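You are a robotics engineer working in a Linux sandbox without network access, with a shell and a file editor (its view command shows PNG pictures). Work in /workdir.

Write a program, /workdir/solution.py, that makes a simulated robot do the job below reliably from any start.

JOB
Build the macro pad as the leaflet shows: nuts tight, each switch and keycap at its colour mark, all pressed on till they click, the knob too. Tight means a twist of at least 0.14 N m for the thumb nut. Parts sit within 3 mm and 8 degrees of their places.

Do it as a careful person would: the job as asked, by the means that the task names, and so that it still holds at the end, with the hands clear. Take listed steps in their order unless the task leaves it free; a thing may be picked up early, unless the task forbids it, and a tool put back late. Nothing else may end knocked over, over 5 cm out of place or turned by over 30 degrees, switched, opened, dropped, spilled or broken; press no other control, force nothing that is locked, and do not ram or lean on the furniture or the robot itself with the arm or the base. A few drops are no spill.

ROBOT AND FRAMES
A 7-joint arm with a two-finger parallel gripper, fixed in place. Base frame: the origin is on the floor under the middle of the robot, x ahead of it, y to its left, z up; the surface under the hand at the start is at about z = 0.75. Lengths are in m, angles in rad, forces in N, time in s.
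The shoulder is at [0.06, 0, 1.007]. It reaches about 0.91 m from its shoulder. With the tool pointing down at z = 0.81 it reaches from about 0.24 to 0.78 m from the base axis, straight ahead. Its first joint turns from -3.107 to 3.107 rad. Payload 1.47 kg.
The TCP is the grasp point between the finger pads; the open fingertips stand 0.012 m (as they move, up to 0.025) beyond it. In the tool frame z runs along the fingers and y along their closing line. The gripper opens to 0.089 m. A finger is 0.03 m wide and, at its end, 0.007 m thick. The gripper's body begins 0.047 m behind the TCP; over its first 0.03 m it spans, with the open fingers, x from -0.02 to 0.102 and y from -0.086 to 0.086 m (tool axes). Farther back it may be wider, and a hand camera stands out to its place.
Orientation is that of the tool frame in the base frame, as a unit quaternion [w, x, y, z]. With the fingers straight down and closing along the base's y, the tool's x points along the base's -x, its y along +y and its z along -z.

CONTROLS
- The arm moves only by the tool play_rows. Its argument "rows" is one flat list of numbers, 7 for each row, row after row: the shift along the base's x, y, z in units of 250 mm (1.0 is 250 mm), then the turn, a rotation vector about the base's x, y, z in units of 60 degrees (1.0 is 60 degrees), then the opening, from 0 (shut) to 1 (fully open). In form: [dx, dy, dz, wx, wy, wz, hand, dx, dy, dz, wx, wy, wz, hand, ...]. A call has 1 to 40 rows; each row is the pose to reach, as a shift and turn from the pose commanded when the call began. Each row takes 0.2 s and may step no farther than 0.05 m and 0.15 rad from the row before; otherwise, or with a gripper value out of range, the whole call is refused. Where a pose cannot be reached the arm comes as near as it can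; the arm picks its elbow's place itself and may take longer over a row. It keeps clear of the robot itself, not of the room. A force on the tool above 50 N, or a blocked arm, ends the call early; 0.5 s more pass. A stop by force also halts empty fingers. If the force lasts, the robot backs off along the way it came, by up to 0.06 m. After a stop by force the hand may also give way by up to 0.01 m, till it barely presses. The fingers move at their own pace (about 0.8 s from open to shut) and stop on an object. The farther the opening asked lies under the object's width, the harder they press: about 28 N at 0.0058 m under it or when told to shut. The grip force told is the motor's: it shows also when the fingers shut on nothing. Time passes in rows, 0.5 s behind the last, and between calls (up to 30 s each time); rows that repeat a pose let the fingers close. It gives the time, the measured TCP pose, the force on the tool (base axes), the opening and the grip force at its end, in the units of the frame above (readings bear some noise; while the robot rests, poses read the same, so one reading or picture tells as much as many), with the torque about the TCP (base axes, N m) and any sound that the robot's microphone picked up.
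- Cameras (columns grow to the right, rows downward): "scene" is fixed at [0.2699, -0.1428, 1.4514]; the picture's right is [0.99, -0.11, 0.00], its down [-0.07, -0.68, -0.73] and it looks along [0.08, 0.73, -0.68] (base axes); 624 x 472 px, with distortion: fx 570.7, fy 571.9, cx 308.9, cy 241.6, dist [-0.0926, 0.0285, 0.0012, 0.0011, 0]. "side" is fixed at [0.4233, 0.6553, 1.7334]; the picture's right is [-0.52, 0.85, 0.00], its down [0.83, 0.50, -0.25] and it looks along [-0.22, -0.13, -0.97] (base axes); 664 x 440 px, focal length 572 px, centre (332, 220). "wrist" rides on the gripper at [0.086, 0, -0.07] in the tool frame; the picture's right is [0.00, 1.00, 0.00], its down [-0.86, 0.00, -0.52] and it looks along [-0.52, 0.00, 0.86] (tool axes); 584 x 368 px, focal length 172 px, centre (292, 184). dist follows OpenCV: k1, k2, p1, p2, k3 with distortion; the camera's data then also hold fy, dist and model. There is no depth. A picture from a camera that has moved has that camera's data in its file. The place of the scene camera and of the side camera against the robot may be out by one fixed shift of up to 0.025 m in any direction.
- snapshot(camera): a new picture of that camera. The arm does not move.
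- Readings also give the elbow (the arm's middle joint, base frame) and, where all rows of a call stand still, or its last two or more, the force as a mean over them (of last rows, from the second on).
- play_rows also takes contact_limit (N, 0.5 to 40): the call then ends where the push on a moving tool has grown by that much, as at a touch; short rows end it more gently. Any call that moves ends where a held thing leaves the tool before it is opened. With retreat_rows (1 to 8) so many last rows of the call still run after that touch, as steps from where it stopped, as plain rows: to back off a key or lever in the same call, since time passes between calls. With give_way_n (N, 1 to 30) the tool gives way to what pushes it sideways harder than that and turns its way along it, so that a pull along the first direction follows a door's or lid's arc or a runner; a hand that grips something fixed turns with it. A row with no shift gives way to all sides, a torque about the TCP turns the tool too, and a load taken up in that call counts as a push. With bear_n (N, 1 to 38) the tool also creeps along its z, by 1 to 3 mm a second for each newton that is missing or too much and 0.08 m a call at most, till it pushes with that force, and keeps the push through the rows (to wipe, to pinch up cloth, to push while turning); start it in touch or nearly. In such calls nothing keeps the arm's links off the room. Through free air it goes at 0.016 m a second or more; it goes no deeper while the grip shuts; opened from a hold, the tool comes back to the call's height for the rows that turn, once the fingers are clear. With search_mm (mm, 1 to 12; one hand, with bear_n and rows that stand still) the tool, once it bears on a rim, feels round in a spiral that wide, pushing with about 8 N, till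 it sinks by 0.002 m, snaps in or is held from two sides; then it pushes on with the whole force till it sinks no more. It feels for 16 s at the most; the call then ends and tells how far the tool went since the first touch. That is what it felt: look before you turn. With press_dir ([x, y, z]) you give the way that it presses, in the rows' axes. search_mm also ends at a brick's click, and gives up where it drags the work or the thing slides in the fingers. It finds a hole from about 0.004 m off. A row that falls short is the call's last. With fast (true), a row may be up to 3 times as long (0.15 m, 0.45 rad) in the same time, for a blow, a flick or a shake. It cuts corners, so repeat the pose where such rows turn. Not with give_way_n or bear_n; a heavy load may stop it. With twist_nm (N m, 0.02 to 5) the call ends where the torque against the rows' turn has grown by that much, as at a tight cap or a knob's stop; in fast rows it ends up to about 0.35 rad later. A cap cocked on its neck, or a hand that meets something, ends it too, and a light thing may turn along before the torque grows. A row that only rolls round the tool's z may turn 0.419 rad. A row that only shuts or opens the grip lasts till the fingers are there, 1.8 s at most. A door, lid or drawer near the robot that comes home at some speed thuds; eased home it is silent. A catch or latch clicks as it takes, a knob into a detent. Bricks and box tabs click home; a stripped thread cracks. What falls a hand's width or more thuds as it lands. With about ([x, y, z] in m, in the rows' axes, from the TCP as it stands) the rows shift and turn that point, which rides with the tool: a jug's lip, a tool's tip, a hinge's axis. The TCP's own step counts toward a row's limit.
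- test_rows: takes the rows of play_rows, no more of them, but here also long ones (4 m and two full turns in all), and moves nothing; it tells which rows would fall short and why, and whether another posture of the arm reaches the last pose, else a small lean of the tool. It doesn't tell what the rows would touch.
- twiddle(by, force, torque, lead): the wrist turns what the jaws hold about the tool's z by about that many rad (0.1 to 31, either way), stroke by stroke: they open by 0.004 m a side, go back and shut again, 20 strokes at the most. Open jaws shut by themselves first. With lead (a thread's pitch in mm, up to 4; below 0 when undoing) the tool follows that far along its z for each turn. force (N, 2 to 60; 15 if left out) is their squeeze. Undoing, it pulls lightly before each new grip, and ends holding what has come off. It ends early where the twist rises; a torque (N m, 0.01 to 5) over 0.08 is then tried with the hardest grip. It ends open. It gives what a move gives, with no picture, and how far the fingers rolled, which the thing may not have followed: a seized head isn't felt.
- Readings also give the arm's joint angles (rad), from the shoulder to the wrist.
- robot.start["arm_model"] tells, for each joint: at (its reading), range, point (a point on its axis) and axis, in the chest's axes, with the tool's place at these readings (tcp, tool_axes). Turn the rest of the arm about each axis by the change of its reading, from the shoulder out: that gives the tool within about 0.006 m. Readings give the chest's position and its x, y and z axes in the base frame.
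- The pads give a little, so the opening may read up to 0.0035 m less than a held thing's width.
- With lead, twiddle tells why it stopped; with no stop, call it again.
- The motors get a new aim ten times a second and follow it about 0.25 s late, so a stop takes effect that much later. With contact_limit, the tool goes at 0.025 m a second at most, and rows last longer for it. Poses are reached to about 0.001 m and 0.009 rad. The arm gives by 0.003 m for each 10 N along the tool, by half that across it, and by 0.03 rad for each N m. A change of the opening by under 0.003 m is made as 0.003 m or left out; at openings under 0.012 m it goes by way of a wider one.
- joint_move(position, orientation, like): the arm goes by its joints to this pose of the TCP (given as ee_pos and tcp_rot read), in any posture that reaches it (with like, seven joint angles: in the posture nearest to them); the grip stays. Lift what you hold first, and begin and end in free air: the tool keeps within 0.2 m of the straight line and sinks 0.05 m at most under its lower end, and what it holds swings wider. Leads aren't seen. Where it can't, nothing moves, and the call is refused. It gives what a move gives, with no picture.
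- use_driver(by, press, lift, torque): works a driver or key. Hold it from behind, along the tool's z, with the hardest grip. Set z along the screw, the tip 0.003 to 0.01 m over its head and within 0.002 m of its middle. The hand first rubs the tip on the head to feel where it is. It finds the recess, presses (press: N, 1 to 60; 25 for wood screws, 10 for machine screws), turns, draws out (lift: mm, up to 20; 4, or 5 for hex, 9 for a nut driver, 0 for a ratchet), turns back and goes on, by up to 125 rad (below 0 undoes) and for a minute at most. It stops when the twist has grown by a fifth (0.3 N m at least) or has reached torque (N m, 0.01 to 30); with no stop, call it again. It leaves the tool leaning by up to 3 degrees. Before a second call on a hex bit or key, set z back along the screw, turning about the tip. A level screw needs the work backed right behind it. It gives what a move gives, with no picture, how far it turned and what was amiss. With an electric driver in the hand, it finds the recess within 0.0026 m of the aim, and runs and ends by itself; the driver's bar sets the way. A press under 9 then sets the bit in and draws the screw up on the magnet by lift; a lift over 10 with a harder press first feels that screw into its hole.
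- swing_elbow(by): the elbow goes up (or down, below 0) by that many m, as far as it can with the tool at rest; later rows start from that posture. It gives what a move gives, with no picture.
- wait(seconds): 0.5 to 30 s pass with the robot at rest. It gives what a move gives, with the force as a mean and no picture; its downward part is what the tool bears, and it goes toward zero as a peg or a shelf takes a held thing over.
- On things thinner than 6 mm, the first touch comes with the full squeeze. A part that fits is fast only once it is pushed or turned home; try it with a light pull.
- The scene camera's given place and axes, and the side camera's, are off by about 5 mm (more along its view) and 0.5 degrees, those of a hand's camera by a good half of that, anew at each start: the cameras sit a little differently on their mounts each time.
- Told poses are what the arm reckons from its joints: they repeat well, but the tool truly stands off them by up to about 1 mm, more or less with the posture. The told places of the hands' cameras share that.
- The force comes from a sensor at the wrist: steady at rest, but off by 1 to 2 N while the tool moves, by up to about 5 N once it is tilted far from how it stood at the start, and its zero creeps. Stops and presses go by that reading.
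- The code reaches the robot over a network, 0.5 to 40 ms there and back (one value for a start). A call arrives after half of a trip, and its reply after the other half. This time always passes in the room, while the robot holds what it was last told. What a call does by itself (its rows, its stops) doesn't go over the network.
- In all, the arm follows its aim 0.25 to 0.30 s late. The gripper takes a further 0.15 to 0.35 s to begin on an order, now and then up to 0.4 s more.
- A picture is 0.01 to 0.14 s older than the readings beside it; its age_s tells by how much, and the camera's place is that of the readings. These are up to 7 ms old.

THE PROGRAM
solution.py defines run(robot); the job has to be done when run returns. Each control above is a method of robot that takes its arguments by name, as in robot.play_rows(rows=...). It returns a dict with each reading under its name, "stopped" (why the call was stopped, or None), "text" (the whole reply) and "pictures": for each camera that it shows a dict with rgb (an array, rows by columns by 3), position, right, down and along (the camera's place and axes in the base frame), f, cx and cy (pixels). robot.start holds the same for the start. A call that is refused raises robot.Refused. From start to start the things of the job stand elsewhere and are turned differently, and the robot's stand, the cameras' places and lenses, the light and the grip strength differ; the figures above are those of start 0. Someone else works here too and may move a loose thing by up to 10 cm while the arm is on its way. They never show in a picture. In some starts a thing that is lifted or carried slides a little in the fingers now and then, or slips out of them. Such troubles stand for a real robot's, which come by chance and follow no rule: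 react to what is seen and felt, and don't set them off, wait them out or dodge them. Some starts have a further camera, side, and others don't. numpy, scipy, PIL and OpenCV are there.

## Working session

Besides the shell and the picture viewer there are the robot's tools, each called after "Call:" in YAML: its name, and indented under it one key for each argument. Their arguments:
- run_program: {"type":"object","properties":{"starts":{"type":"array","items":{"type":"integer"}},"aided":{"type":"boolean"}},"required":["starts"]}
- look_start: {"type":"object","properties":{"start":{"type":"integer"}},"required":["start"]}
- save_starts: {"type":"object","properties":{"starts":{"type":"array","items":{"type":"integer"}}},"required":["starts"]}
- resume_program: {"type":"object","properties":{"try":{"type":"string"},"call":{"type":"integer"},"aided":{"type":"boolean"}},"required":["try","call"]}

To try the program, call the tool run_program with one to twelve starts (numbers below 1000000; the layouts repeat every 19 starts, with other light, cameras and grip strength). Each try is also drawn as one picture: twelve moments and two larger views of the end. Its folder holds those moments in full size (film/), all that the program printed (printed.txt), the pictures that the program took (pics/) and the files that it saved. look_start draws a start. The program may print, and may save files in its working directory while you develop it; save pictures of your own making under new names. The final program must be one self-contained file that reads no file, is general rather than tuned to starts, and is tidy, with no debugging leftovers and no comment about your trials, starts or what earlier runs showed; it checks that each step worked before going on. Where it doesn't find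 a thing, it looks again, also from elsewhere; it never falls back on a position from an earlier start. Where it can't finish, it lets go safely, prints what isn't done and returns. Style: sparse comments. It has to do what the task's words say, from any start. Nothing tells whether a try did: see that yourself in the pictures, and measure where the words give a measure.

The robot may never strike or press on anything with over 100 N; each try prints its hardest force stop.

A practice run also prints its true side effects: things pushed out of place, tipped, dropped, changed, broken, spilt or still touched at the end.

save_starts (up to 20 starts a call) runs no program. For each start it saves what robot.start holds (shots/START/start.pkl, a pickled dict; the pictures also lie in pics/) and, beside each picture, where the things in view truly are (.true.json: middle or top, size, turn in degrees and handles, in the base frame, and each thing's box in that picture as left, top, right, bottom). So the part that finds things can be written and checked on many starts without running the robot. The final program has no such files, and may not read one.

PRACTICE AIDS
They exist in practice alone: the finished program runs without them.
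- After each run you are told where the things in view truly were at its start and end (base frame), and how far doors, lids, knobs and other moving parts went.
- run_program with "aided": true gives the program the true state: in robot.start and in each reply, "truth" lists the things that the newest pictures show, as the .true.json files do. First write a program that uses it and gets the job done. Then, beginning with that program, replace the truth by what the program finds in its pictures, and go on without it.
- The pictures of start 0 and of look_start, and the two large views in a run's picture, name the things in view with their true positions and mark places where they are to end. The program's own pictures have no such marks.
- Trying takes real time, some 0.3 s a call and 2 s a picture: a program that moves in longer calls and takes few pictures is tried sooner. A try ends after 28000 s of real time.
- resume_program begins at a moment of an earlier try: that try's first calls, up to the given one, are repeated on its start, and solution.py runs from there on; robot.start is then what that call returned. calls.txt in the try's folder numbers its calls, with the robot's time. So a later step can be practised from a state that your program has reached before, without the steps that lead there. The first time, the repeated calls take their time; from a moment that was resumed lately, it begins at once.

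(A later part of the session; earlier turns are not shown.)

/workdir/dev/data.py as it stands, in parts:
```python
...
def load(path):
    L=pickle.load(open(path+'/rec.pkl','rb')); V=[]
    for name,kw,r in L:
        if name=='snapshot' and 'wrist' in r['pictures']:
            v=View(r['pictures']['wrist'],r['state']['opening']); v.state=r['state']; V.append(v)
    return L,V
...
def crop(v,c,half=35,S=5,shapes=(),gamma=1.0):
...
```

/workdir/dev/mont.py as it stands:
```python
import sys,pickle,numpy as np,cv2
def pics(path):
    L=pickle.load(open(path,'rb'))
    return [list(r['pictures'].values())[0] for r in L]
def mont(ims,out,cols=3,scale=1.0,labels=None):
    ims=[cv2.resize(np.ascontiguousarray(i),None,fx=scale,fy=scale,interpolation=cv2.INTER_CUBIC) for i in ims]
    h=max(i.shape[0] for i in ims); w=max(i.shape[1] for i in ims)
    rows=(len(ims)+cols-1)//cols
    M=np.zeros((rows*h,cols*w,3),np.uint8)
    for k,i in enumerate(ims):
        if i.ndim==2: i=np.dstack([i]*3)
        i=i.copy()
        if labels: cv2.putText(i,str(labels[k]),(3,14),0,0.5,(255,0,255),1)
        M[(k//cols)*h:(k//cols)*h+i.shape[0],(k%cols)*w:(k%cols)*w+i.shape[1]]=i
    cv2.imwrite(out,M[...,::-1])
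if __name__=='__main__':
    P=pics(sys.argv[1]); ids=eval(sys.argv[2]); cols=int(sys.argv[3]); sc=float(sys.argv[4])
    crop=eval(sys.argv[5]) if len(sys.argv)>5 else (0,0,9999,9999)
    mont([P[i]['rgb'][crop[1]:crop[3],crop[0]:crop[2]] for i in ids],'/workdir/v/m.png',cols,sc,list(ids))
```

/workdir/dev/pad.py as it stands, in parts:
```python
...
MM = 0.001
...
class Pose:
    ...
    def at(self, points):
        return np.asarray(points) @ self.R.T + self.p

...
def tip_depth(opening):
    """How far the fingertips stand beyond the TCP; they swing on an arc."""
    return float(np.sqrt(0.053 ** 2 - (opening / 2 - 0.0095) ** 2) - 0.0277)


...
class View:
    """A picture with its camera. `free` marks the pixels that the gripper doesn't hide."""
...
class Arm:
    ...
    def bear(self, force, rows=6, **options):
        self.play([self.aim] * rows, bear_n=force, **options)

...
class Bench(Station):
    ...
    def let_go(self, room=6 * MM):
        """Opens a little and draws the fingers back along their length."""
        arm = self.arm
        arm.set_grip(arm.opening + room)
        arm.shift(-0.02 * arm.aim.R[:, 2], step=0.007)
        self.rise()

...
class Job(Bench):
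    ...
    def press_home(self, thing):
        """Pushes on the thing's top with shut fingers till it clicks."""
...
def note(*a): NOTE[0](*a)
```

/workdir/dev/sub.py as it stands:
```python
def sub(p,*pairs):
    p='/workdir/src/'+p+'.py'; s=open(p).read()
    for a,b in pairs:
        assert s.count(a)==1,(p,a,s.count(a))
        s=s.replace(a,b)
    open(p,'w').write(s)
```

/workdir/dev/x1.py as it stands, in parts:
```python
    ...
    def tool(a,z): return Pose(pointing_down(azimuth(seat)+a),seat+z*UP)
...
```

Call:
run_program:
  starts: [310,311,312,313,314,315,316]

```text
start 310: the program ran to its end; ended at 609 s after 407 calls; force stops 0; side effects: none; picture: runs/062_start310/film.png
truly, at the start (base frame, m): circuit board middle [0.274, 0.586, 0.775], turned -40.0 degrees; spacer frame middle [0.213, 0.459, 0.766], turned 141.0 degrees; switch plate middle [0.251, 0.534, 0.765], turned -45.0 degrees; thumb nut middle [0.651, 0.301, 0.761], turned 12.0 degrees; thumb nut middle [0.656, 0.249, 0.761], turned -45.0 degrees; red key switch middle [0.52, 0.314, 0.764], turned -13.0 degrees; orange key switch middle [0.349, 0.419, 0.764], turned -131.0 degrees; yellow key switch middle [0.548, 0.23, 0.764], turned -45.0 degrees; green key switch middle [0.406, 0.371, 0.764], turned -45.0 degrees; blue key switch middle [0.513, 0.265, 0.764], turned -45.0 degrees; purple key switch middle [0.453, 0.32, 0.764], turned 78.0 degrees; red keycap middle [0.396, 0.327, 0.761], turned 141.0 degrees; orange keycap middle [0.455, 0.183, 0.761], turned -50.0 degrees; yellow keycap middle [0.357, 0.255, 0.761], turned -128.0 degrees; green keycap middle [0.457, 0.128, 0.759], turned -107.0 degrees; blue keycap middle [0.368, 0.362, 0.761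], turned -26.0 degrees
truly, at the end (base frame, m): circuit board middle [0.495, 0.41, 0.779], turned -45.0 degrees; spacer frame middle [0.495, 0.409, 0.774], turned -45.0 degrees; switch plate middle [0.495, 0.41, 0.777], turned -46.0 degrees; thumb nut middle [0.571, 0.344, 0.783], turned 83.0 degrees; thumb nut middle [0.313, 0.486, 0.761], turned -104.0 degrees; red key switch middle [0.52, 0.314, 0.764], turned -13.0 degrees; orange key switch middle [0.349, 0.419, 0.764], turned -131.0 degrees; yellow key switch middle [0.548, 0.23, 0.764], turned -45.0 degrees; green key switch middle [0.407, 0.371, 0.764], turned -45.0 degrees; blue key switch middle [0.513, 0.265, 0.764], turned -45.0 degrees; purple key switch middle [0.453, 0.321, 0.764], turned 78.0 degrees; red keycap middle [0.396, 0.327, 0.761], turned 141.0 degrees; orange keycap middle [0.456, 0.183, 0.761], turned -50.0 degrees; yellow keycap middle [0.357, 0.256, 0.761], turned -128.0 degrees; green keycap middle [0.456, 0.128, 0.758], turned -101.0 degrees; blue keycap middle [0.368, 0.362, 0.761], turned -26.0 degrees
Stopped: the thumb nut won't go on. Not done: thumb nut, red switch, orange switch, yellow switch, green switch, blue switch, purple switch, red keycap, orange keycap, yellow keycap, green keycap, blue keycap, purple keycap, knob

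start 311: the program ran to its end; ended at 996 s after 644 calls; force stops 0; side effects: none; picture: runs/062_start311/film.png
truly, at the start (base frame, m): circuit board middle [0.237, 0.61, 0.775], turned 165.0 degrees; spacer frame middle [0.154, 0.508, 0.766], turned -45.0 degrees; switch plate middle [0.215, 0.569, 0.765], turned -45.0 degrees; thumb nut middle [0.578, 0.327, 0.761], turned -45.0 degrees; thumb nut middle [0.621, 0.285, 0.761], turned -45.0 degrees; red key switch middle [0.438, 0.305, 0.764], turned -151.0 degrees; orange key switch middle [0.34, 0.462, 0.764], turned 5.0 degrees; yellow key switch middle [0.561, 0.296, 0.764], turned -97.0 degrees; green key switch middle [0.387, 0.395, 0.764], turned 97.0 degrees; blue key switch middle [0.495, 0.294, 0.764], turned 75.0 degrees; purple key switch middle [0.426, 0.403, 0.764], turned 152.0 degrees; red keycap middle [0.346, 0.37, 0.761], turned -139.0 degrees; orange keycap middle [0.416, 0.23, 0.761], turned -49.0 degrees; yellow keycap middle [0.366, 0.316, 0.761], turned -46.0 degrees; green keycap middle [0.426, 0.192, 0.761], turned 105.0 degrees; blue keycap middle [0.286, 0.393, 0.761], turned -45.0 degrees
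truly, at the end (base frame, m): circuit board middle [0.461, 0.444, 0.779], turned -45.0 degrees; spacer frame middle [0.461, 0.444, 0.774], turned -45.0 degrees; switch plate middle [0.46, 0.444, 0.776], turned -45.0 degrees; thumb nut middle [0.537, 0.378, 0.783], turned 23.0 degrees; thumb nut middle [0.395, 0.522, 0.783], turned 42.0 degrees; red key switch middle [0.41, 0.495, 0.78], turned -135.0 degrees; orange key switch middle [0.426, 0.479, 0.78], turned 45.0 degrees; yellow key switch middle [0.441, 0.463, 0.78], turned -45.0 degrees; green key switch middle [0.457, 0.447, 0.78], turned -135.0 degrees; blue key switch middle [0.473, 0.431, 0.78], turned -136.0 degrees; purple key switch middle [0.489, 0.415, 0.78], turned -135.0 degrees; red keycap middle [0.41, 0.495, 0.79], turned -135.0 degrees; orange keycap middle [0.426, 0.479, 0.79], turned 135.0 degrees; yellow keycap middle [0.441, 0.463, 0.79], turned -45.0 degrees; green keycap middle [0.457, 0.447, 0.79], turned 135.0 degrees; blue keycap middle [0.473, 0.431, 0.79], turned -46.0 degrees
The macro pad is built.

start 312: the program ran to its end; ended at 1055 s after 673 calls; force stops 0; side effects: none; picture: runs/062_start312/film.png
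truly, at the start (base frame, m): circuit board middle [0.739, 0.474, 0.769], turned -124.0 degrees; spacer frame middle [0.538, 0.405, 0.766], turned 95.0 degrees; switch plate middle [0.605, 0.4, 0.765], turned -90.0 degrees; thumb nut middle [0.641, -0.055, 0.761], turned -94.0 degrees; thumb nut middle [0.624, -0.119, 0.761], turned 160.0 degrees; red key switch middle [0.571, 0.096, 0.764], turned -10.0 degrees; orange key switch middle [0.6, 0.225, 0.764], turned -90.0 degrees; yellow key switch middle [0.6, -0.025, 0.764], turned -90.0 degrees; green key switch middle [0.571, 0.205, 0.764], turned 176.0 degrees; blue key switch middle [0.578, 0.009, 0.764], turned -4.0 degrees; purple key switch middle [0.6, 0.125, 0.764], turned -90.0 degrees; red keycap middle [0.514, 0.193, 0.761], turned 15.0 degrees; orange keycap middle [0.478, 0.028, 0.761], turned -47.0 degrees; yellow keycap middle [0.468, 0.149, 0.759], turned -105.0 degrees; green keycap middle [0.505, -0.051, 0.761], turned 37.0 degrees; blue keycap middle [0.535, 0.24, 0.761], turned 152.0 degrees
truly, at the end (base frame, m): circuit board middle [0.689, 0.139, 0.779], turned -90.0 degrees; spacer frame middle [0.689, 0.139, 0.774], turned -90.0 degrees; switch plate middle [0.69, 0.14, 0.776], turned -90.0 degrees; thumb nut middle [0.697, 0.039, 0.783], turned -63.0 degrees; thumb nut middle [0.698, 0.241, 0.783], turned -129.0 degrees; red key switch middle [0.69, 0.212, 0.78], turned 0.0 degrees; orange key switch middle [0.69, 0.189, 0.78], turned 90.0 degrees; yellow key switch middle [0.69, 0.167, 0.78], turned 89.0 degrees; green key switch middle [0.69, 0.144, 0.78], turned 179.0 degrees; blue key switch middle [0.689, 0.122, 0.78], turned 0.0 degrees; purple key switch middle [0.689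, 0.099, 0.78], turned -90.0 degrees; red keycap middle [0.69, 0.212, 0.79], turned 0.0 degrees; orange keycap middle [0.69, 0.189, 0.79], turned 90.0 degrees; yellow keycap middle [0.691, 0.172, 0.791], turned -90.0 degrees; green keycap middle [0.69, 0.144, 0.79], turned 180.0 degrees; blue keycap middle [0.689, 0.122, 0.79], turned 179.0 degrees
The macro pad is built.

start 313: the program ran to its end; ended at 1356 s after 865 calls; force stops 0; side effects: none; picture: runs/062_start313/film.png
truly, at the start (base frame, m): circuit board middle [0.167, 0.815, 0.774], turned -92.0 degrees; spacer frame middle [0.049, 0.63, 0.763], turned -44.0 degrees; switch plate middle [0.145, 0.711, 0.765], turned -45.0 degrees; thumb nut middle [0.502, 0.414, 0.761], turned 24.0 degrees; thumb nut middle [0.593, 0.397, 0.759], turned 116.0 degrees; red key switch middle [0.371, 0.477, 0.764], turned -45.0 degrees; orange key switch middle [0.265, 0.583, 0.764], turned -45.0 degrees; yellow key switch middle [0.434, 0.378, 0.764], turned -137.0 degrees; green key switch middle [0.308, 0.581, 0.764], turned -2.0 degrees; blue key switch middle [0.407, 0.442, 0.764], turned -45.0 degrees; purple key switch middle [0.323, 0.474, 0.764], turned -143.0 degrees; red keycap middle [0.251, 0.499, 0.761], turned -45.0 degrees; orange keycap middle [0.374, 0.351, 0.761], turned -34.0 degrees; yellow keycap middle [0.251, 0.409, 0.759], turned 48.0 degrees; green keycap middle [0.392, 0.315, 0.761], turned 5.0 degrees; blue keycap middle [0.152, 0.509, 0.759], turned 120.0 degrees
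truly, at the end (base frame, m): circuit board middle [0.388, 0.585, 0.779], turned -45.0 degrees; spacer frame middle [0.388, 0.584, 0.774], turned -45.0 degrees; switch plate middle [0.388, 0.584, 0.776], turned -45.0 degrees; thumb nut middle [0.465, 0.519, 0.783], turned 22.0 degrees; thumb nut middle [0.323, 0.662, 0.783], turned -166.0 degrees; red key switch middle [0.338, 0.635, 0.78], turned -46.0 degrees; orange key switch middle [0.354, 0.619, 0.78], turned 45.0 degrees; yellow key switch middle [0.369, 0.603, 0.78], turned 45.0 degrees; green key switch middle [0.385, 0.587, 0.78], turned 45.0 degrees; blue key switch middle [0.401, 0.571, 0.78], turned 45.0 degrees; purple key switch middle [0.417, 0.555, 0.78], turned -135.0 degrees; red keycap middle [0.338, 0.635, 0.79], turned -45.0 degrees; orange keycap middle [0.354, 0.619, 0.79], turned 135.0 degrees; yellow keycap middle [0.369, 0.603, 0.79], turned -136.0 degrees; green keycap middle [0.385, 0.587, 0.79], turned 45.0 degrees; blue keycap middle [0.401, 0.571, 0.79], turned -45.0 degrees
The macro pad is built.

start 314: the program ran to its end; ended at 345 s after 202 calls; force stops 0; side effects: none; picture: runs/062_start314/film.png
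truly, at the start (base frame, m): circuit board middle [0.269, 0.708, 0.771], turned 37.0 degrees; spacer frame middle [0.277, 0.446, 0.764], turned 118.0 degrees; switch plate middle [0.251, 0.605, 0.765], turned -45.0 degrees; thumb nut middle [0.583, 0.329, 0.761], turned 114.0 degrees; thumb nut middle [0.672, 0.29, 0.761], turned 52.0 degrees; red key switch middle [0.465, 0.338, 0.764], turned 58.0 degrees; orange key switch middle [0.39, 0.491, 0.764], turned 172.0 degrees; yellow key switch middle [0.535, 0.278, 0.764], turned -165.0 degrees; green key switch middle [0.407, 0.442, 0.764], turned -45.0 degrees; blue key switch middle [0.513, 0.336, 0.764], turned -45.0 degrees; purple key switch middle [0.441, 0.363, 0.764], turned -65.0 degrees; red keycap middle [0.357, 0.392, 0.761], turned -45.0 degrees; orange keycap middle [0.424, 0.236, 0.759], turned -13.0 degrees; yellow keycap middle [0.392, 0.357, 0.761], turned -45.0 degrees; green keycap middle [0.492, 0.231, 0.761], turned -77.0 degrees; blue keycap middle [0.285, 0.432, 0.761], turned 14.0 degrees
truly, at the end (base frame, m): circuit board middle [0.495, 0.482, 0.779], turned -45.0 degrees; spacer frame middle [0.495, 0.48, 0.774], turned -45.0 degrees; switch plate middle [0.539, 0.525, 0.756], turned -44.0 degrees; thumb nut middle [0.583, 0.329, 0.761], turned 114.0 degrees; thumb nut middle [0.672, 0.29, 0.761], turned 51.0 degrees; red key switch middle [0.465, 0.338, 0.764], turned 58.0 degrees; orange key switch middle [0.39, 0.491, 0.764], turned 172.0 degrees; yellow key switch middle [0.535, 0.278, 0.764], turned -165.0 degrees; green key switch middle [0.407, 0.442, 0.764], turned -45.0 degrees; blue key switch middle [0.513, 0.336, 0.764], turned -45.0 degrees; purple key switch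 middle [0.441, 0.363, 0.764], turned -65.0 degrees; red keycap middle [0.357, 0.392, 0.761], turned -45.0 degrees; orange keycap middle [0.424, 0.236, 0.759], turned -14.0 degrees; yellow keycap middle [0.392, 0.357, 0.761], turned -45.0 degrees; green keycap middle [0.492, 0.231, 0.761], turned -77.0 degrees; blue keycap middle [0.285, 0.432, 0.761], turned 14.0 degrees
Stopped: the switch plate won't go on. Not done: switch plate, thumb nut, thumb nut, red switch, orange switch, yellow switch, green switch, blue switch, purple switch, red keycap, orange keycap, yellow keycap, green keycap, blue keycap, purple keycap, knob

start 315: the program ran to its end; ended at 1095 s after 697 calls; force stops 0; side effects: none; picture: runs/062_start315/film.png
truly, at the start (base frame, m): circuit board middle [0.163, 0.61, 0.775], turned -47.0 degrees; spacer frame middle [0.119, 0.543, 0.766], turned -45.0 degrees; switch plate middle [0.18, 0.605, 0.765], turned -45.0 degrees; thumb nut middle [0.543, 0.362, 0.761], turned -45.0 degrees; thumb nut middle [0.579, 0.288, 0.761], turned 75.0 degrees; red key switch middle [0.379, 0.355, 0.764], turned -107.0 degrees; orange key switch middle [0.301, 0.477, 0.764], turned -45.0 degrees; yellow key switch middle [0.477, 0.301, 0.764], turned -45.0 degrees; green key switch middle [0.337, 0.457, 0.764], turned 101.0 degrees; blue key switch middle [0.431, 0.318, 0.764], turned 109.0 degrees; purple key switch middle [0.409, 0.424, 0.764], turned -153.0 degrees; red keycap middle [0.286, 0.392, 0.761], turned -45.0 degrees; orange keycap middle [0.385, 0.258, 0.761], turned 172.0 degrees; yellow keycap middle [0.255, 0.337, 0.759], turned -177.0 degrees; green keycap middle [0.402, 0.214, 0.761], turned -13.0 degrees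; blue keycap middle [0.209, 0.395, 0.761], turned 62.0 degrees
truly, at the end (base frame, m): circuit board middle [0.423, 0.479, 0.779], turned -46.0 degrees; spacer frame middle [0.424, 0.479, 0.774], turned -46.0 degrees; switch plate middle [0.423, 0.48, 0.776], turned -46.0 degrees; thumb nut middle [0.499, 0.412, 0.783], turned 27.0 degrees; thumb nut middle [0.359, 0.557, 0.783], turned 164.0 degrees; red key switch middle [0.373, 0.531, 0.78], turned 44.0 degrees; orange key switch middle [0.389, 0.515, 0.78], turned -46.0 degrees; yellow key switch middle [0.405, 0.499, 0.78], turned 134.0 degrees; green key switch middle [0.42, 0.483, 0.78], turned -136.0 degrees; blue key switch middle [0.436, 0.467, 0.78], turned -136.0 degrees; purple key switch middle [0.452, 0.45, 0.78], turned -46.0 degrees; red keycap middle [0.373, 0.531, 0.79], turned -46.0 degrees; orange keycap middle [0.389, 0.515, 0.79], turned -136.0 degrees; yellow keycap middle [0.405, 0.499, 0.79], turned 44.0 degrees; green keycap middle [0.42, 0.483, 0.79], turned 134.0 degrees; blue keycap middle [0.436, 0.467, 0.79], turned -136.0 degrees
The macro pad is built.

start 316: the program ran to its end; ended at 1071 s after 663 calls; force stops 0; side effects: none; picture: runs/062_start316/film.png
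truly, at the start (base frame, m): circuit board middle [0.269, 0.615, 0.773], turned -45.0 degrees; spacer frame middle [0.15, 0.52, 0.766], turned 142.0 degrees; switch plate middle [0.215, 0.569, 0.765], turned -45.0 degrees; thumb nut middle [0.583, 0.299, 0.761], turned 148.0 degrees; thumb nut middle [0.677, 0.298, 0.76], turned 150.0 degrees; red key switch middle [0.428, 0.32, 0.764], turned -132.0 degrees; orange key switch middle [0.336, 0.442, 0.764], turned -45.0 degrees; yellow key switch middle [0.513, 0.265, 0.764], turned -45.0 degrees; green key switch middle [0.373, 0.456, 0.764], turned 52.0 degrees; blue key switch middle [0.501, 0.298, 0.764], turned 65.0 degrees; purple key switch middle [0.372, 0.375, 0.764], turned 125.0 degrees; red keycap middle [0.322, 0.357, 0.761], turned -45.0 degrees; orange keycap middle [0.438, 0.241, 0.761], turned 100.0 degrees; yellow keycap middle [0.302, 0.302, 0.761], turned 3.0 degrees; green keycap middle [0.481, 0.218, 0.761], turned -139.0 degrees; blue keycap middle [0.243, 0.396, 0.761], turned 168.0 degrees
truly, at the end (base frame, m): circuit board middle [0.46, 0.446, 0.779], turned -45.0 degrees; spacer frame middle [0.46, 0.446, 0.774], turned -45.0 degrees; switch plate middle [0.46, 0.447, 0.776], turned -45.0 degrees; thumb nut middle [0.537, 0.381, 0.783], turned -143.0 degrees; thumb nut middle [0.394, 0.523, 0.783], turned -143.0 degrees; red key switch middle [0.409, 0.497, 0.78], turned -45.0 degrees; orange key switch middle [0.425, 0.481, 0.78], turned -45.0 degrees; yellow key switch middle [0.441, 0.466, 0.78], turned -45.0 degrees; green key switch middle [0.456, 0.45, 0.78], turned 135.0 degrees; blue key switch middle [0.472, 0.434, 0.78], turned -135.0 degrees; purple key switch middle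 [0.488, 0.418, 0.78], turned 135.0 degrees; red keycap middle [0.409, 0.497, 0.79], turned -45.0 degrees; orange keycap middle [0.425, 0.481, 0.79], turned -134.0 degrees; yellow keycap middle [0.441, 0.466, 0.79], turned 135.0 degrees; green keycap middle [0.456, 0.45, 0.79], turned 45.0 degrees; blue keycap middle [0.472, 0.434, 0.79], turned -45.0 degrees
The macro pad is built.
```

```bash
cd /workdir && cat dev/data.py | head -60; ls runs/062_start312/pics | grep png | tail -24 | tr '\n' ' '; cat runs/062_start312/pics/$(ls runs/062_start312/pics | grep json | tail -1); sed -n '565,625p' runs/062_start312/calls.txt | awk '{printf "%s:%s%s ", $1,$2,($4=="snapshot"?"S":"")}'
```

```text
import sys,pickle,json,glob,time; sys.path.insert(0,'/workdir/dev')
from pad import *
from mont import mont
np.set_printoptions(precision=3,suppress=True,linewidth=160)
STARTS=[0,1,2,3,4,5,8,9,10,12,13,15,18]
def truth(i): return json.load(open(f'/workdir/shots/{i%19}/pics/000_side.true.json'))['things']
def load(path):
    L=pickle.load(open(path+'/rec.pkl','rb')); V=[]
    for name,kw,r in L:
        if name=='snapshot' and 'wrist' in r['pictures']:
            v=View(r['pictures']['wrist'],r['state']['opening']); v.state=r['state']; V.append(v)
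    return L,V
def survey(i):
    L,V=load(glob.glob(f'/workdir/runs/00[67]_start{i}')[0])
    for v in V: v.hide_gripper()
    return L,V
CAL=pickle.load(open('/workdir/dev/cal.pkl','rb'))
def gain_of(V,mat):
    g=plane_grid(mat,(-0.05,0.3),(-0.1,0.04),0.004)
    px=np.concatenate([(lambda r,s:r[s])(*v.from_above(g)) for v in V]); return 100/np.median(px,0)
def ready(i):
    L,V=survey(i); mat=Pose(*CAL[i][:2]); m=Pose(*CAL[i][2:])
    for v in V: v.camera=v.told@m
    g=gain_of(V[:10],mat)
    for v in V:
        v.rgb=(v.raw*g).astype(np.float32); v.free[2:-2,2:-2]=1; v.hide_gripper()
    return mat,V,m,g
def closeups():
    mat,_,m,g=ready(12); V=[]
    for r in pickle.load(open('/workdir/runs/005_start12/log.pkl','rb')):
        v=View(r['pictures']['wrist'],0.0889); v.camera=v.told@m; v.rgb=(v.raw*g).astype(np.float32); v.hide_gripper(); V.append(v)
    return V
def crop(v,c,half=35,S=5,shapes=(),gamma=1.0):
    u=v.project(np.array(c)); x0,y0=(u-half).round().astype(int)
    big=np.pad(v.rgb,((300,300),(300,300),(0,0)))
    if not(-300<x0<584+300-2*half and -300<y0<368+300-2*half): return np.zeros((2*half*S,2*half*S,3),np.uint8)
    im=cv2.resize(np.clip(255*(big[y0+300:y0+300+2*half,x0+300:x0+300+2*half]*1.2/255)**gamma,0,255).astype(np.uint8),None,fx=S,fy=S,interpolation=cv2.INTER_CUBIC)
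    for sh,pose in shapes:
        uv,n,w,o=(a[0] for a in sh.seen(v,pose.R[None],pose.p[None]))
        for p,k in zip(uv[w>0],o[w>0]): cv2.circle(im,tuple(int(t) for t in ((p-[x0,y0]+0.5)*S).round()),1,(0,255,255) if k else (255,0,255),-1)
    return im
594_wrist.png 596_wrist.png 599_wrist.png 607_wrist.png 615_wrist.png 617_wrist.png 621_wrist.png 629_wrist.png 639_wrist.png 644_wrist.png 647_wrist.png 656_wrist.png 666_wrist.png 668_wrist.png 671_wrist.png 679_wrist.png 682_wrist.png 684_wrist.png 687_wrist.png 696_wrist.png 706_wrist.png 708_wrist.png 711_wrist.png 718_wrist.png {"position": [0.6401, 0.1554, 0.89], "right": [1.0, -0.0064, 0.0002], "down": [-0.0056, -0.8552, 0.5184], "along": [-0.0032, -0.5184, -0.8552], "f": 171.8, "cx": 292.0, "cy": 184.0, "age_s": 0.073}565:894.1 566:894.1S 567:895.7 568:897.4 569:897.5S 570:900.3 571:901.1 572:902.3 573:903.4 574:904.8 575:909.6 576:910.9 577:911.0S 578:912.0 579:913.2 580:914.5 581:915.5 582:916.5 583:918.4 584:919.6 585:920.8 586:922.7 587:922.7S 588:924.3 589:926.4 590:927.4 591:930.9 592:931.0S 593:934.4 594:936.2 595:936.2S 596:939.2 597:940.0 598:941.4 599:942.5 600:943.9 601:945.8 602:947.2 603:947.2S 604:948.3 605:949.4 606:950.8 607:951.8 608:952.7 609:954.6 610:955.8 611:957.1 612:959.7 613:959.7S 614:963.3 615:963.3S 616:964.8 617:966.5 618:966.5S 619:969.6 620:970.4 621:971.5 622:972.7 623:974.1 624:978.8 625:980.2 
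```

```bash
cd /workdir/dev && cat > pv.py <<'E'
from data import *
from PIL import Image
import os
def pics(run):
    d=f'/workdir/runs/{run}'; calls=[l.split() for l in open(d+'/calls.txt') if l[0].isdigit()]
    S=[int(c[0]) for c in calls if c[3]=='snapshot']
    F=sorted(glob.glob(d+'/pics/*_wrist.png'),key=lambda f:int(os.path.basename(f).split('_')[0]))
    F=[f for f in F if not os.path.basename(f).startswith('000')]
    out={}
    for n,f in zip(S,F):
        j=json.load(open(f[:-3]+'json')); j['rgb']=np.array(Image.open(f).convert('RGB')); out[n]=View(j,0.02)
    assert len(S)==len(F),(len(S),len(F))
    return out,{int(c[0]):float(c[1]) for c in calls}
E
cat > z17.py <<'E'
from pv import *
P,T=pics('062_start312')
ks=[k for k in P if k>535]
for k in ks: print(k,T[k],(P[k].tool.p*1000).round(0),end=' | ')
E
python3 z17.py
```

```text
543 859.0 [444. 163. 828.] | 545 862.6 [465. 101. 829.] | 548 866.6 [519. 148. 807.] | 556 877.4 [640. 164. 817.] | 564 890.5 [467. -86. 828.] | 566 894.1 [476.  -5. 828.] | 569 897.5 [503. -45. 807.] | 577 911.0 [640. 142. 816.] | 587 922.7 [523. 189. 828.] | 592 931.0 [487. 263. 829.] | 595 936.2 [533. 237. 808.] | 603 947.2 [640. 120. 816.] | 613 959.7 [462.  41. 828.] | 615 963.3 [446. 121. 828.] | 618 966.5 [485.  91. 807.] | 626 980.2 [640.  96. 816.] | 629 983.0 [582.  58. 829.] | 631 986.6 [572. 122. 829.] | 634 990.9 [638. 107. 808.] | 642 1003.0 [640.  96. 817.] | 652 1015.9 [ 525. -121.  828.] | 654 1019.5 [539. -41. 828.] | 657 1026.3 [566. -86. 812.] | 664 1035.7 [640.  69. 821.] | 
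```

```bash
cd /workdir/dev && cat > z17.py <<'E'
from pv import *
P,T=pics('062_start312')
print([(k,T[k]) for k in range(556,566)])
ims=[crop(P[548],P[548].tool.at((0,0,0.045)),half=40,S=4,gamma=0.8),crop(P[556],P[556].tool.at((0,0,0.02)),half=40,S=4,gamma=0.8)]
for k in (556,577,603,631,642,664): ims.append(crop(P[k],(0.69,0.167,0.785),half=40,S=4,gamma=0.8))
mont(ims,'/workdir/v/m.png',4,1.0,[548,556,556,577,603,631,642,664])
E
python3 z17.py
```

```text
[(556, 877.4), (557, 878.5), (558, 879.6), (559, 881.0), (560, 884.4), (561, 886.1), (562, 887.3), (563, 890.5), (564, 890.5), (565, 894.1)]
```

View /workdir/v/m.png

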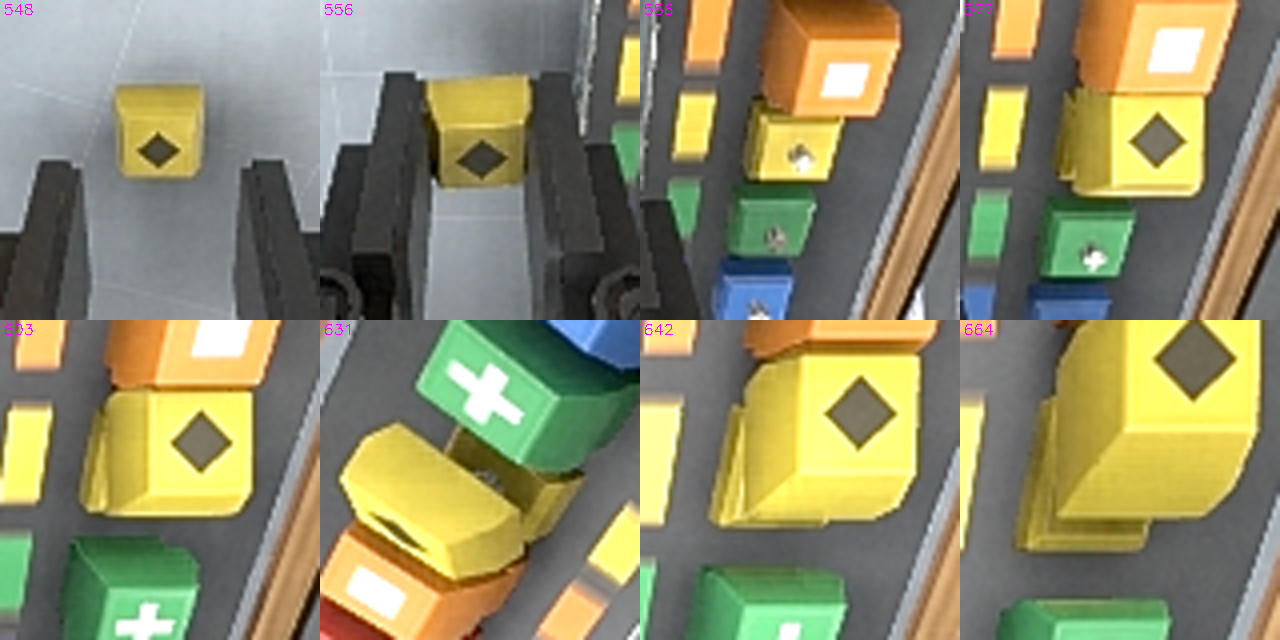

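```bash
cd /workdir && cat > solution.py <<'E'
def run(robot):
    print(robot.start["text"])
E
cat runs/05[4-8]_*/out.txt | grep -o "heard[^|]*" | sed 's/[0-9.]\+/N/g' | sort | uniq -c | sort -rn | head; python3 - <<'E'
import pickle,glob,collections,re
C=collections.Counter()
for f in sorted(glob.glob('/workdir/runs/058_*/rec.pkl'))[:3]:
    for n,kw,r in pickle.load(open(f,'rb')):
        for l in r['text'].splitlines():
            if l.startswith('heard'): C[re.sub(r'[\d.]+','N',l)]+=1
print(C)
E
```

```text
      1 heard: thud, thud
Counter({'heard: snap': 39})
```

Call:
resume_program:
  try: "062_start312"
  call: 560

```text
start 312: the program ran to its end; ended at 884 s after 0 calls; force stops 0; side effects: macro cap orange is still touched; macro cap yellow is still touched; picture: runs/063_start312/film.png
truly, at the start (base frame, m): circuit board middle [0.739, 0.474, 0.769], turned -124.0 degrees; spacer frame middle [0.538, 0.405, 0.766], turned 95.0 degrees; switch plate middle [0.605, 0.4, 0.765], turned -90.0 degrees; thumb nut middle [0.641, -0.055, 0.761], turned -94.0 degrees; thumb nut middle [0.624, -0.119, 0.761], turned 160.0 degrees; red key switch middle [0.571, 0.096, 0.764], turned -10.0 degrees; orange key switch middle [0.6, 0.225, 0.764], turned -90.0 degrees; yellow key switch middle [0.6, -0.025, 0.764], turned -90.0 degrees; green key switch middle [0.571, 0.205, 0.764], turned 176.0 degrees; blue key switch middle [0.578, 0.009, 0.764], turned -4.0 degrees; purple key switch middle [0.6, 0.125, 0.764], turned -90.0 degrees; red keycap middle [0.514, 0.193, 0.761], turned 15.0 degrees; orange keycap middle [0.478, 0.028, 0.761], turned -47.0 degrees; yellow keycap middle [0.468, 0.149, 0.759], turned -105.0 degrees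; green keycap middle [0.505, -0.051, 0.761], turned 37.0 degrees; blue keycap middle [0.535, 0.24, 0.761], turned 152.0 degrees
truly, at the end (base frame, m): circuit board middle [0.69, 0.139, 0.779], turned -90.0 degrees; spacer frame middle [0.69, 0.139, 0.774], turned -90.0 degrees; switch plate middle [0.69, 0.14, 0.776], turned -90.0 degrees; thumb nut middle [0.698, 0.039, 0.783], turned -63.0 degrees; thumb nut middle [0.698, 0.241, 0.783], turned -128.0 degrees; red key switch middle [0.69, 0.212, 0.78], turned 0.0 degrees; orange key switch middle [0.69, 0.189, 0.78], turned 90.0 degrees; yellow key switch middle [0.69, 0.167, 0.78], turned 90.0 degrees; green key switch middle [0.69, 0.144, 0.78], turned 180.0 degrees; blue key switch middle [0.69, 0.122, 0.78], turned 0.0 degrees; purple key switch middle [0.69, 0.099, 0.78], turned -90.0 degrees; red keycap middle [0.69, 0.212, 0.79], turned 0.0 degrees; orange keycap middle [0.69, 0.189, 0.79], turned 90.0 degrees; yellow keycap middle [0.691, 0.17, 0.793], turned -90.0 degrees; green keycap middle [0.505, -0.051, 0.761], turned 37.0 degrees; blue keycap middle [0.535, 0.24, 0.761], turned 152.0 degrees
time: 884.4
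ee_pos: [0.6907, 0.1661, 0.8119]
tcp_rot: [0.002, 0.708, 0.706, 0.002]
contact_force: [-0.1, -0.4, 1.3]
mean force: [-0.28, -0.42, 6.35]
torque: [0.04, -0.06, -0.04]
opening: 0.0184
gripper_force: 27.9
joint angles: [-0.173, 0.901, 0.649, 1.326, -0.565, 1.094, -1.019]
elbow: [0.317, -0.012, 1.1559]
joints allow a turn about the tool's z of: [4.538, -2.269]
the tool went since the first touch: [-0.0001, 0.0008, -0.0007]
chest position: [0.0, 0.0001, 1.0069]
chest axes: [[1.0, 0.0, 0.0], [0.0, 1.0, 0.0], [0.0, 0.0, 1.0]]
heard: snap
stopped in row 10: it sank and bears again, or is held from two sides; the commanded pose is now the measured one
```

Call:
resume_program:
  try: "062_start312"
  call: 559

```text
start 312: the program ran to its end; ended at 881 s after 0 calls; force stops 0; side effects: macro cap yellow is still touched; picture: runs/064_start312/film.png
truly, at the start (base frame, m): circuit board middle [0.739, 0.474, 0.769], turned -124.0 degrees; spacer frame middle [0.538, 0.405, 0.766], turned 95.0 degrees; switch plate middle [0.605, 0.4, 0.765], turned -90.0 degrees; thumb nut middle [0.641, -0.055, 0.761], turned -94.0 degrees; thumb nut middle [0.624, -0.119, 0.761], turned 160.0 degrees; red key switch middle [0.571, 0.096, 0.764], turned -10.0 degrees; orange key switch middle [0.6, 0.225, 0.764], turned -90.0 degrees; yellow key switch middle [0.6, -0.025, 0.764], turned -90.0 degrees; green key switch middle [0.571, 0.205, 0.764], turned 176.0 degrees; blue key switch middle [0.578, 0.009, 0.764], turned -4.0 degrees; purple key switch middle [0.6, 0.125, 0.764], turned -90.0 degrees; red keycap middle [0.514, 0.193, 0.761], turned 15.0 degrees; orange keycap middle [0.478, 0.028, 0.761], turned -47.0 degrees; yellow keycap middle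 [0.468, 0.149, 0.759], turned -105.0 degrees; green keycap middle [0.505, -0.051, 0.761], turned 37.0 degrees; blue keycap middle [0.535, 0.24, 0.761], turned 152.0 degrees
truly, at the end (base frame, m): circuit board middle [0.69, 0.139, 0.779], turned -90.0 degrees; spacer frame middle [0.69, 0.139, 0.774], turned -90.0 degrees; switch plate middle [0.69, 0.14, 0.776], turned -90.0 degrees; thumb nut middle [0.698, 0.039, 0.783], turned -63.0 degrees; thumb nut middle [0.698, 0.241, 0.783], turned -128.0 degrees; red key switch middle [0.69, 0.212, 0.78], turned 0.0 degrees; orange key switch middle [0.69, 0.189, 0.78], turned 90.0 degrees; yellow key switch middle [0.69, 0.167, 0.781], turned 90.0 degrees; green key switch middle [0.69, 0.144, 0.78], turned 180.0 degrees; blue key switch middle [0.69, 0.122, 0.78], turned 0.0 degrees; purple key switch middle [0.69, 0.099, 0.78], turned -90.0 degrees; red keycap middle [0.69, 0.212, 0.79], turned 0.0 degrees; orange keycap middle [0.69, 0.189, 0.79], turned 90.0 degrees; yellow keycap middle [0.69, 0.169, 0.797], turned -90.0 degrees; green keycap middle [0.505, -0.051, 0.761], turned 37.0 degrees; blue keycap middle [0.535, 0.24, 0.761], turned 152.0 degrees
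time: 881.0
ee_pos: [0.6897, 0.1649, 0.8156]
tcp_rot: [0.0, 0.707, 0.707, 0.0]
contact_force: [-0.2, 0.1, -0.1]
torque: [-0.04, -0.06, -0.04]
opening: 0.0184
gripper_force: 27.4
joint angles: [-0.178, 0.897, 0.658, 1.323, -0.564, 1.107, -1.025]
elbow: [0.317, -0.0141, 1.157]
joints allow a turn about the tool's z of: [4.538, -2.269]
chest position: [0.0, 0.0001, 1.0069]
chest axes: [[1.0, 0.0, 0.0], [0.0, 1.0, 0.0], [0.0, 0.0, 1.0]]
```

```bash
cd /workdir/dev && cat > z17.py <<'E'
from pv import *
P,T=pics('062_start312')
ks=[k for k in P if 300<k<535]
for k in ks: print(k,(P[k].tool.p*1000).round(0).astype(int),end=' ')
print()
print(' '.join(f"{k}:{T[k]-T[k-1]:.1f}{'S' if k in P else ''}" for k in range(340,450)))
E
python3 z17.py
```

```text
310 [652 268 828] 312 [681 192 828] 314 [545  52 829] 316 [531 131 829] 319 [570  92 812] 326 [640 209 810] 345 [584 175 828] 347 [554 251 828] 350 [599 232 812] 358 [639 188 811] 367 [565 -63 828] 369 [569  19 828] 372 [600 -19 812] 380 [639 164 811] 389 [555 156 828] 391 [525 231 828] 394 [570 201 811] 401 [639 142 810] 420 [546 -31 829] 422 [544  51 828] 425 [578   6 812] 432 [639 119 811] 449 [576  78 828] 451 [559 159 829] 454 [600 121 812] 461 [640  96 810] 478 [498 144 828] 480 [467 219 828] 483 [515 190 807] 491 [640 208 816] 501 [447 -14 828] 503 [442  69 828] 506 [475  33 807] 514 [640 187 817] 524 [450 100 828] 526 [422 176 828] 529 [452 153 802] 
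340:0.9 341:1.0 342:2.2 343:0.9 344:1.6 345:0.0S 346:3.6 347:0.0S 348:3.0 349:1.5 350:0.0S 351:2.1 352:1.1 353:1.2 354:1.4 355:4.8 356:1.6 357:1.8 358:0.0S 359:1.0 360:1.2 361:1.8 362:5.1 363:1.2 364:1.1 365:0.8 366:2.8 367:0.0S 368:3.6 369:0.0S 370:2.1 371:1.6 372:0.0S 373:2.0 374:1.4 375:1.1 376:1.4 377:4.8 378:1.6 379:1.8 380:0.0S 381:1.3 382:1.1 383:1.8 384:5.8 385:1.1 386:1.2 387:0.8 388:1.7 389:0.1S 390:3.5 391:0.1S 392:4.3 393:1.6 394:0.0S 395:2.0 396:1.2 397:1.1 398:1.4 399:1.6 400:1.7 401:0.1S 402:1.0 403:1.2 404:1.7 405:1.0 406:1.0 407:9.3 408:1.8 409:1.6 410:1.1 411:1.0 412:1.4 413:0.9 414:1.4 415:0.9 416:1.0 417:2.2 418:0.9 419:2.4 420:0.0S 421:3.6 422:0.0S 423:5.0 424:1.5 425:0.0S 426:2.1 427:1.1 428:1.2 429:1.3 430:1.8 431:1.8 432:0.0S 433:1.2 434:1.2 435:1.7 436:9.7 437:1.7 438:2.0 439:1.2 440:1.0 441:1.1 442:1.0 443:1.4 444:0.9 445:1.0 446:2.2 447:0.9 448:1.7 449:0.0S
```

Call:
resume_program:
  try: "062_start312"
  call: 384

```text
start 312: the program ran to its end; ended at 612 s after 0 calls; force stops 0; side effects: macro switch yellow is still touched; picture: runs/065_start312/film.png
truly, at the start (base frame, m): circuit board middle [0.739, 0.474, 0.769], turned -124.0 degrees; spacer frame middle [0.538, 0.405, 0.766], turned 95.0 degrees; switch plate middle [0.605, 0.4, 0.765], turned -90.0 degrees; thumb nut middle [0.641, -0.055, 0.761], turned -94.0 degrees; thumb nut middle [0.624, -0.119, 0.761], turned 160.0 degrees; red key switch middle [0.571, 0.096, 0.764], turned -10.0 degrees; orange key switch middle [0.6, 0.225, 0.764], turned -90.0 degrees; yellow key switch middle [0.6, -0.025, 0.764], turned -90.0 degrees; green key switch middle [0.571, 0.205, 0.764], turned 176.0 degrees; blue key switch middle [0.578, 0.009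, 0.764], turned -4.0 degrees; purple key switch middle [0.6, 0.125, 0.764], turned -90.0 degrees; red keycap middle [0.514, 0.193, 0.761], turned 15.0 degrees; orange keycap middle [0.478, 0.028, 0.761], turned -47.0 degrees; yellow keycap middle [0.468, 0.149, 0.759], turned -105.0 degrees; green keycap middle [0.505, -0.051, 0.761], turned 37.0 degrees; blue keycap middle [0.535, 0.24, 0.761], turned 152.0 degrees
truly, at the end (base frame, m): circuit board middle [0.689, 0.139, 0.779], turned -90.0 degrees; spacer frame middle [0.689, 0.139, 0.774], turned -90.0 degrees; switch plate middle [0.69, 0.14, 0.776], turned -90.0 degrees; thumb nut middle [0.697, 0.039, 0.783], turned -63.0 degrees; thumb nut middle [0.698, 0.241, 0.783], turned -129.0 degrees; red key switch middle [0.69, 0.212, 0.78], turned 0.0 degrees; orange key switch middle [0.69, 0.189, 0.78], turned 90.0 degrees; yellow key switch middle [0.69, 0.167, 0.78], turned 90.0 degrees; green key switch middle [0.571, 0.205, 0.764], turned 176.0 degrees; blue key switch middle [0.578, 0.009, 0.764], turned -4.0 degrees; purple key switch middle [0.6, 0.125, 0.764], turned -90.0 degrees; red keycap middle [0.514, 0.193, 0.761], turned 15.0 degrees; orange keycap middle [0.478, 0.028, 0.761], turned -47.0 degrees; yellow keycap middle [0.466, 0.149, 0.759], turned -99.0 degrees; green keycap middle [0.505, -0.051, 0.761], turned 37.0 degrees; blue keycap middle [0.535, 0.24, 0.761], turned 152.0 degrees
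time: 611.9
ee_pos: [0.6896, 0.1607, 0.8025]
tcp_rot: [0.001, 0.708, 0.706, 0.002]
contact_force: [0.8, 0.4, 0.5]
mean force: [-1.35, -0.83, 7.19]
torque: [-0.08, -0.06, -0.02]
opening: 0.0156
gripper_force: 27.9
joint angles: [-0.031, 0.836, 0.403, 1.36, -0.351, 1.012, -1.131]
elbow: [0.31, 0.013, 1.1679]
joints allow a turn about the tool's z of: [4.712, -2.094]
the tool went since the first touch: [-0.0001, -0.0026, -0.0055]
chest position: [0.0, 0.0001, 1.0069]
chest axes: [[1.0, 0.0, 0.0], [0.0, 1.0, 0.0], [0.0, 0.0, 1.0]]
heard: snap
stopped in row 10: it sank and bears again, or is held from two sides; the commanded pose is now the measured one
```

Call:
resume_program:
  try: "062_start312"
  call: 387

```text
start 312: the program ran to its end; ended at 615 s after 0 calls; force stops 0; side effects: none; picture: runs/066_start312/film.png
truly, at the start (base frame, m): circuit board middle [0.739, 0.474, 0.769], turned -124.0 degrees; spacer frame middle [0.538, 0.405, 0.766], turned 95.0 degrees; switch plate middle [0.605, 0.4, 0.765], turned -90.0 degrees; thumb nut middle [0.641, -0.055, 0.761], turned -94.0 degrees; thumb nut middle [0.624, -0.119, 0.761], turned 160.0 degrees; red key switch middle [0.571, 0.096, 0.764], turned -10.0 degrees; orange key switch middle [0.6, 0.225, 0.764], turned -90.0 degrees; yellow key switch middle [0.6, -0.025, 0.764], turned -90.0 degrees; green key switch middle [0.571, 0.205, 0.764], turned 176.0 degrees; blue key switch middle [0.578, 0.009, 0.764], turned -4.0 degrees; purple key switch middle [0.6, 0.125, 0.764], turned -90.0 degrees; red keycap middle [0.514, 0.193, 0.761], turned 15.0 degrees; orange keycap middle [0.478, 0.028, 0.761], turned -47.0 degrees; yellow keycap middle [0.468, 0.149, 0.759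], turned -105.0 degrees; green keycap middle [0.505, -0.051, 0.761], turned 37.0 degrees; blue keycap middle [0.535, 0.24, 0.761], turned 152.0 degrees
truly, at the end (base frame, m): circuit board middle [0.689, 0.139, 0.779], turned -90.0 degrees; spacer frame middle [0.689, 0.139, 0.774], turned -90.0 degrees; switch plate middle [0.69, 0.14, 0.776], turned -90.0 degrees; thumb nut middle [0.697, 0.039, 0.783], turned -63.0 degrees; thumb nut middle [0.698, 0.241, 0.783], turned -129.0 degrees; red key switch middle [0.69, 0.212, 0.78], turned 0.0 degrees; orange key switch middle [0.69, 0.189, 0.78], turned 90.0 degrees; yellow key switch middle [0.69, 0.167, 0.781], turned 90.0 degrees; green key switch middle [0.571, 0.205, 0.764], turned 176.0 degrees; blue key switch middle [0.578, 0.009, 0.764], turned -4.0 degrees; purple key switch middle [0.6, 0.125, 0.764], turned -90.0 degrees; red keycap middle [0.514, 0.193, 0.761], turned 15.0 degrees; orange keycap middle [0.478, 0.028, 0.761], turned -47.0 degrees; yellow keycap middle [0.466, 0.149, 0.759], turned -99.0 degrees; green keycap middle [0.505, -0.051, 0.761], turned 37.0 degrees; blue keycap middle [0.535, 0.24, 0.761], turned 152.0 degrees
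time: 615.0
ee_pos: [0.6896, 0.1603, 0.8288]
tcp_rot: [-0.001, 0.708, 0.706, 0.004]
contact_force: [-0.2, -0.5, -0.2]
torque: [0.08, -0.05, -0.02]
opening: 0.0216
gripper_force: 0.1
joint angles: [-0.04, 0.798, 0.417, 1.351, -0.333, 1.056, -1.143]
elbow: [0.304, 0.0109, 1.177]
joints allow a turn about the tool's z of: [4.712, -2.094]
chest position: [0.0, 0.0001, 1.0069]
chest axes: [[1.0, 0.0, 0.0], [0.0, 1.0, 0.0], [0.0, 0.0, 1.0]]
```

```bash
cd /workdir && python3 - <<'E'
import glob,re,collections,numpy as np
S=collections.defaultdict(list)
for f in sorted(glob.glob('runs/05[0-8]_*/out.txt')):
    k=None
    for l in open(f):
        if l.startswith('--'): k=l[3:].split(' call')[0].split()[-1]
        m=re.match(r'\d+/\d+ search (-?[\d.]+)m \[.*\]mm (True|False)',l)
        if m and m.group(2)=='True': S[k,'search'].append(float(m.group(1)))
        m=re.match(r'\d+/\d+ bear (-?[\d.]+)m (True|False)',l)
        if m and m.group(2)=='True': S[k,'bear'].append(float(m.group(1)))
        m=re.match(r'\d+/\d+ press (\d+) .* (True|False) (-?[\d.]+)m',l)
        if m and m.group(2)=='True': S[k,'press'+m.group(1)].append(float(m.group(3)))
for k in sorted(S): print(k,len(S[k]),np.percentile(S[k],[0,5,50,95,99,100]).round(1))
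E
```

```text
('keycap', 'bear') 1 [-2.2 -2.2 -2.2 -2.2 -2.2 -2.2]
('keycap', 'press16') 1 [-0.4 -0.4 -0.4 -0.4 -0.4 -0.4]
('keycap', 'search') 174 [-2.9 -2.1 -1.  -0.2  0.5  0.9]
('knob', 'bear') 3 [-7.5 -7.3 -5.1 -4.6 -4.6 -4.6]
('knob', 'press16') 13 [-0.6 -0.6  0.   0.4  0.4  0.4]
('knob', 'press23') 4 [-0.4 -0.4 -0.1  0.1  0.1  0.1]
('knob', 'search') 9 [-2.3 -2.2 -1.6 -1.4 -1.4 -1.4]
('switch', 'bear') 6 [-1.4 -1.3 -0.3  0.4  0.5  0.5]
('switch', 'press16') 161 [-1.1 -0.9 -0.4 -0.1  0.   0. ]
('switch', 'search') 8 [-1.9 -1.8 -1.  -0.1  0.1  0.2]
```

```bash
cd /workdir/dev && python3 - <<'E'
from sub import sub
sub('i_job',("""                self.let_go()
                return arm.snapped or self.press_home(thing)
""","""                self.let_go()
                return self.press_home(thing, arm.snapped)
"""),
('''    def press_home(self, thing):
        """Pushes on the thing's top with shut fingers till it clicks."""
''','''    def press_home(self, thing, clicked=False):
        """Pushes on the thing's top with shut fingers till it has clicked, and checks the height of the top."""
'''),
("""            if not arm.snapped:
                arm.bear(force, 8)
                note("press", force, arm.force, arm.snapped, arm.pose.p[2] + 4 * MM - tip_depth(0) - top[2])
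        return arm.snapped
""","""            arm.bear(force, 8)
            note("press", force, arm.force, arm.snapped, arm.pose.p[2] + 4 * MM - tip_depth(0) - top[2])
            if clicked or arm.snapped:
                return abs(arm.pose.p[2] - tip_depth(0) - top[2] + 4 * MM) < 1.8 * MM
        return False
"""))
E
cat > z17.py <<'E'
from pv import *
for run,lo in (('062_start314',85),('062_start310',205)):
    P,T=pics(run)
    for k in [k for k in P if lo<k]: print(k,(P[k].tool.p*1000).round(0).astype(int),end=' ')
    print('\n')
E
python3 z17.py
```

```text
99 [490 488 800] 104 [442 483 829] 106 [502 429 828] 108 [298 398 828] 110 [226 435 829] 113 [279 445 807] 122 [446 431 822] 126 [496 482 822] 131 [495 480 794] 136 [502 429 828] 138 [442 484 829] 140 [202 585 828] 142 [280 561 829] 145 [252 605 808] 152 [446 432 828] 155 [477 413 829] 157 [429 456 829] 159 [472 500 829] 161 [520 456 828] 163 [562 479 828] 165 [492 544 829] 167 [490 511 829] 169 [530 474 829] 171 [547 472 828] 173 [487 528 828] 175 [472 500 829] 177 [521 456 829] 179 [562 479 828] 181 [492 544 829] 183 [489 511 829] 185 [530 474 829] 187 [547 473 828] 189 [486 528 829] 191 [472 500 828] 193 [521 456 829] 195 [562 479 829] 197 [492 544 829] 199 [490 511 829] 201 [530 474 829] 

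261 [520 359 829] 263 [566 291 828] 265 [640 199 828] 267 [608 273 828] 270 [655 250 808] 277 [394 452 814] 280 [580 177 890] 282 [481 275 890] 284 [381 375 890] 286 [283 473 890] 288 [183 572 890] 291 [175 581 890] 294 [190 464 828] 296 [251 444 828] 298 [226 477 829] 300 [162 495 828] 303 [211 547 808] 310 [369 443 828] 312 [286 490 828] 315 [312 487 807] 320 [316 435 828] 322 [268 460 828] 325 [311 487 808] 330 [332 439 828] 332 [261 476 828] 335 [311 487 808] 340 [253 445 828] 342 [311 416 828] 345 [312 488 808] 350 [261 493 828] 352 [345 449 828] 359 [271 460 829] 361 [320 434 828] 364 [313 486 808] 369 [334 437 828] 371 [261 475 827] 374 [313 486 808] 379 [255 445 828] 381 [312 415 828] 384 [313 487 808] 389 [348 449 828] 391 [263 493 828] 394 [312 487 808] 399 [268 462 828] 401 [317 435 828] 
```

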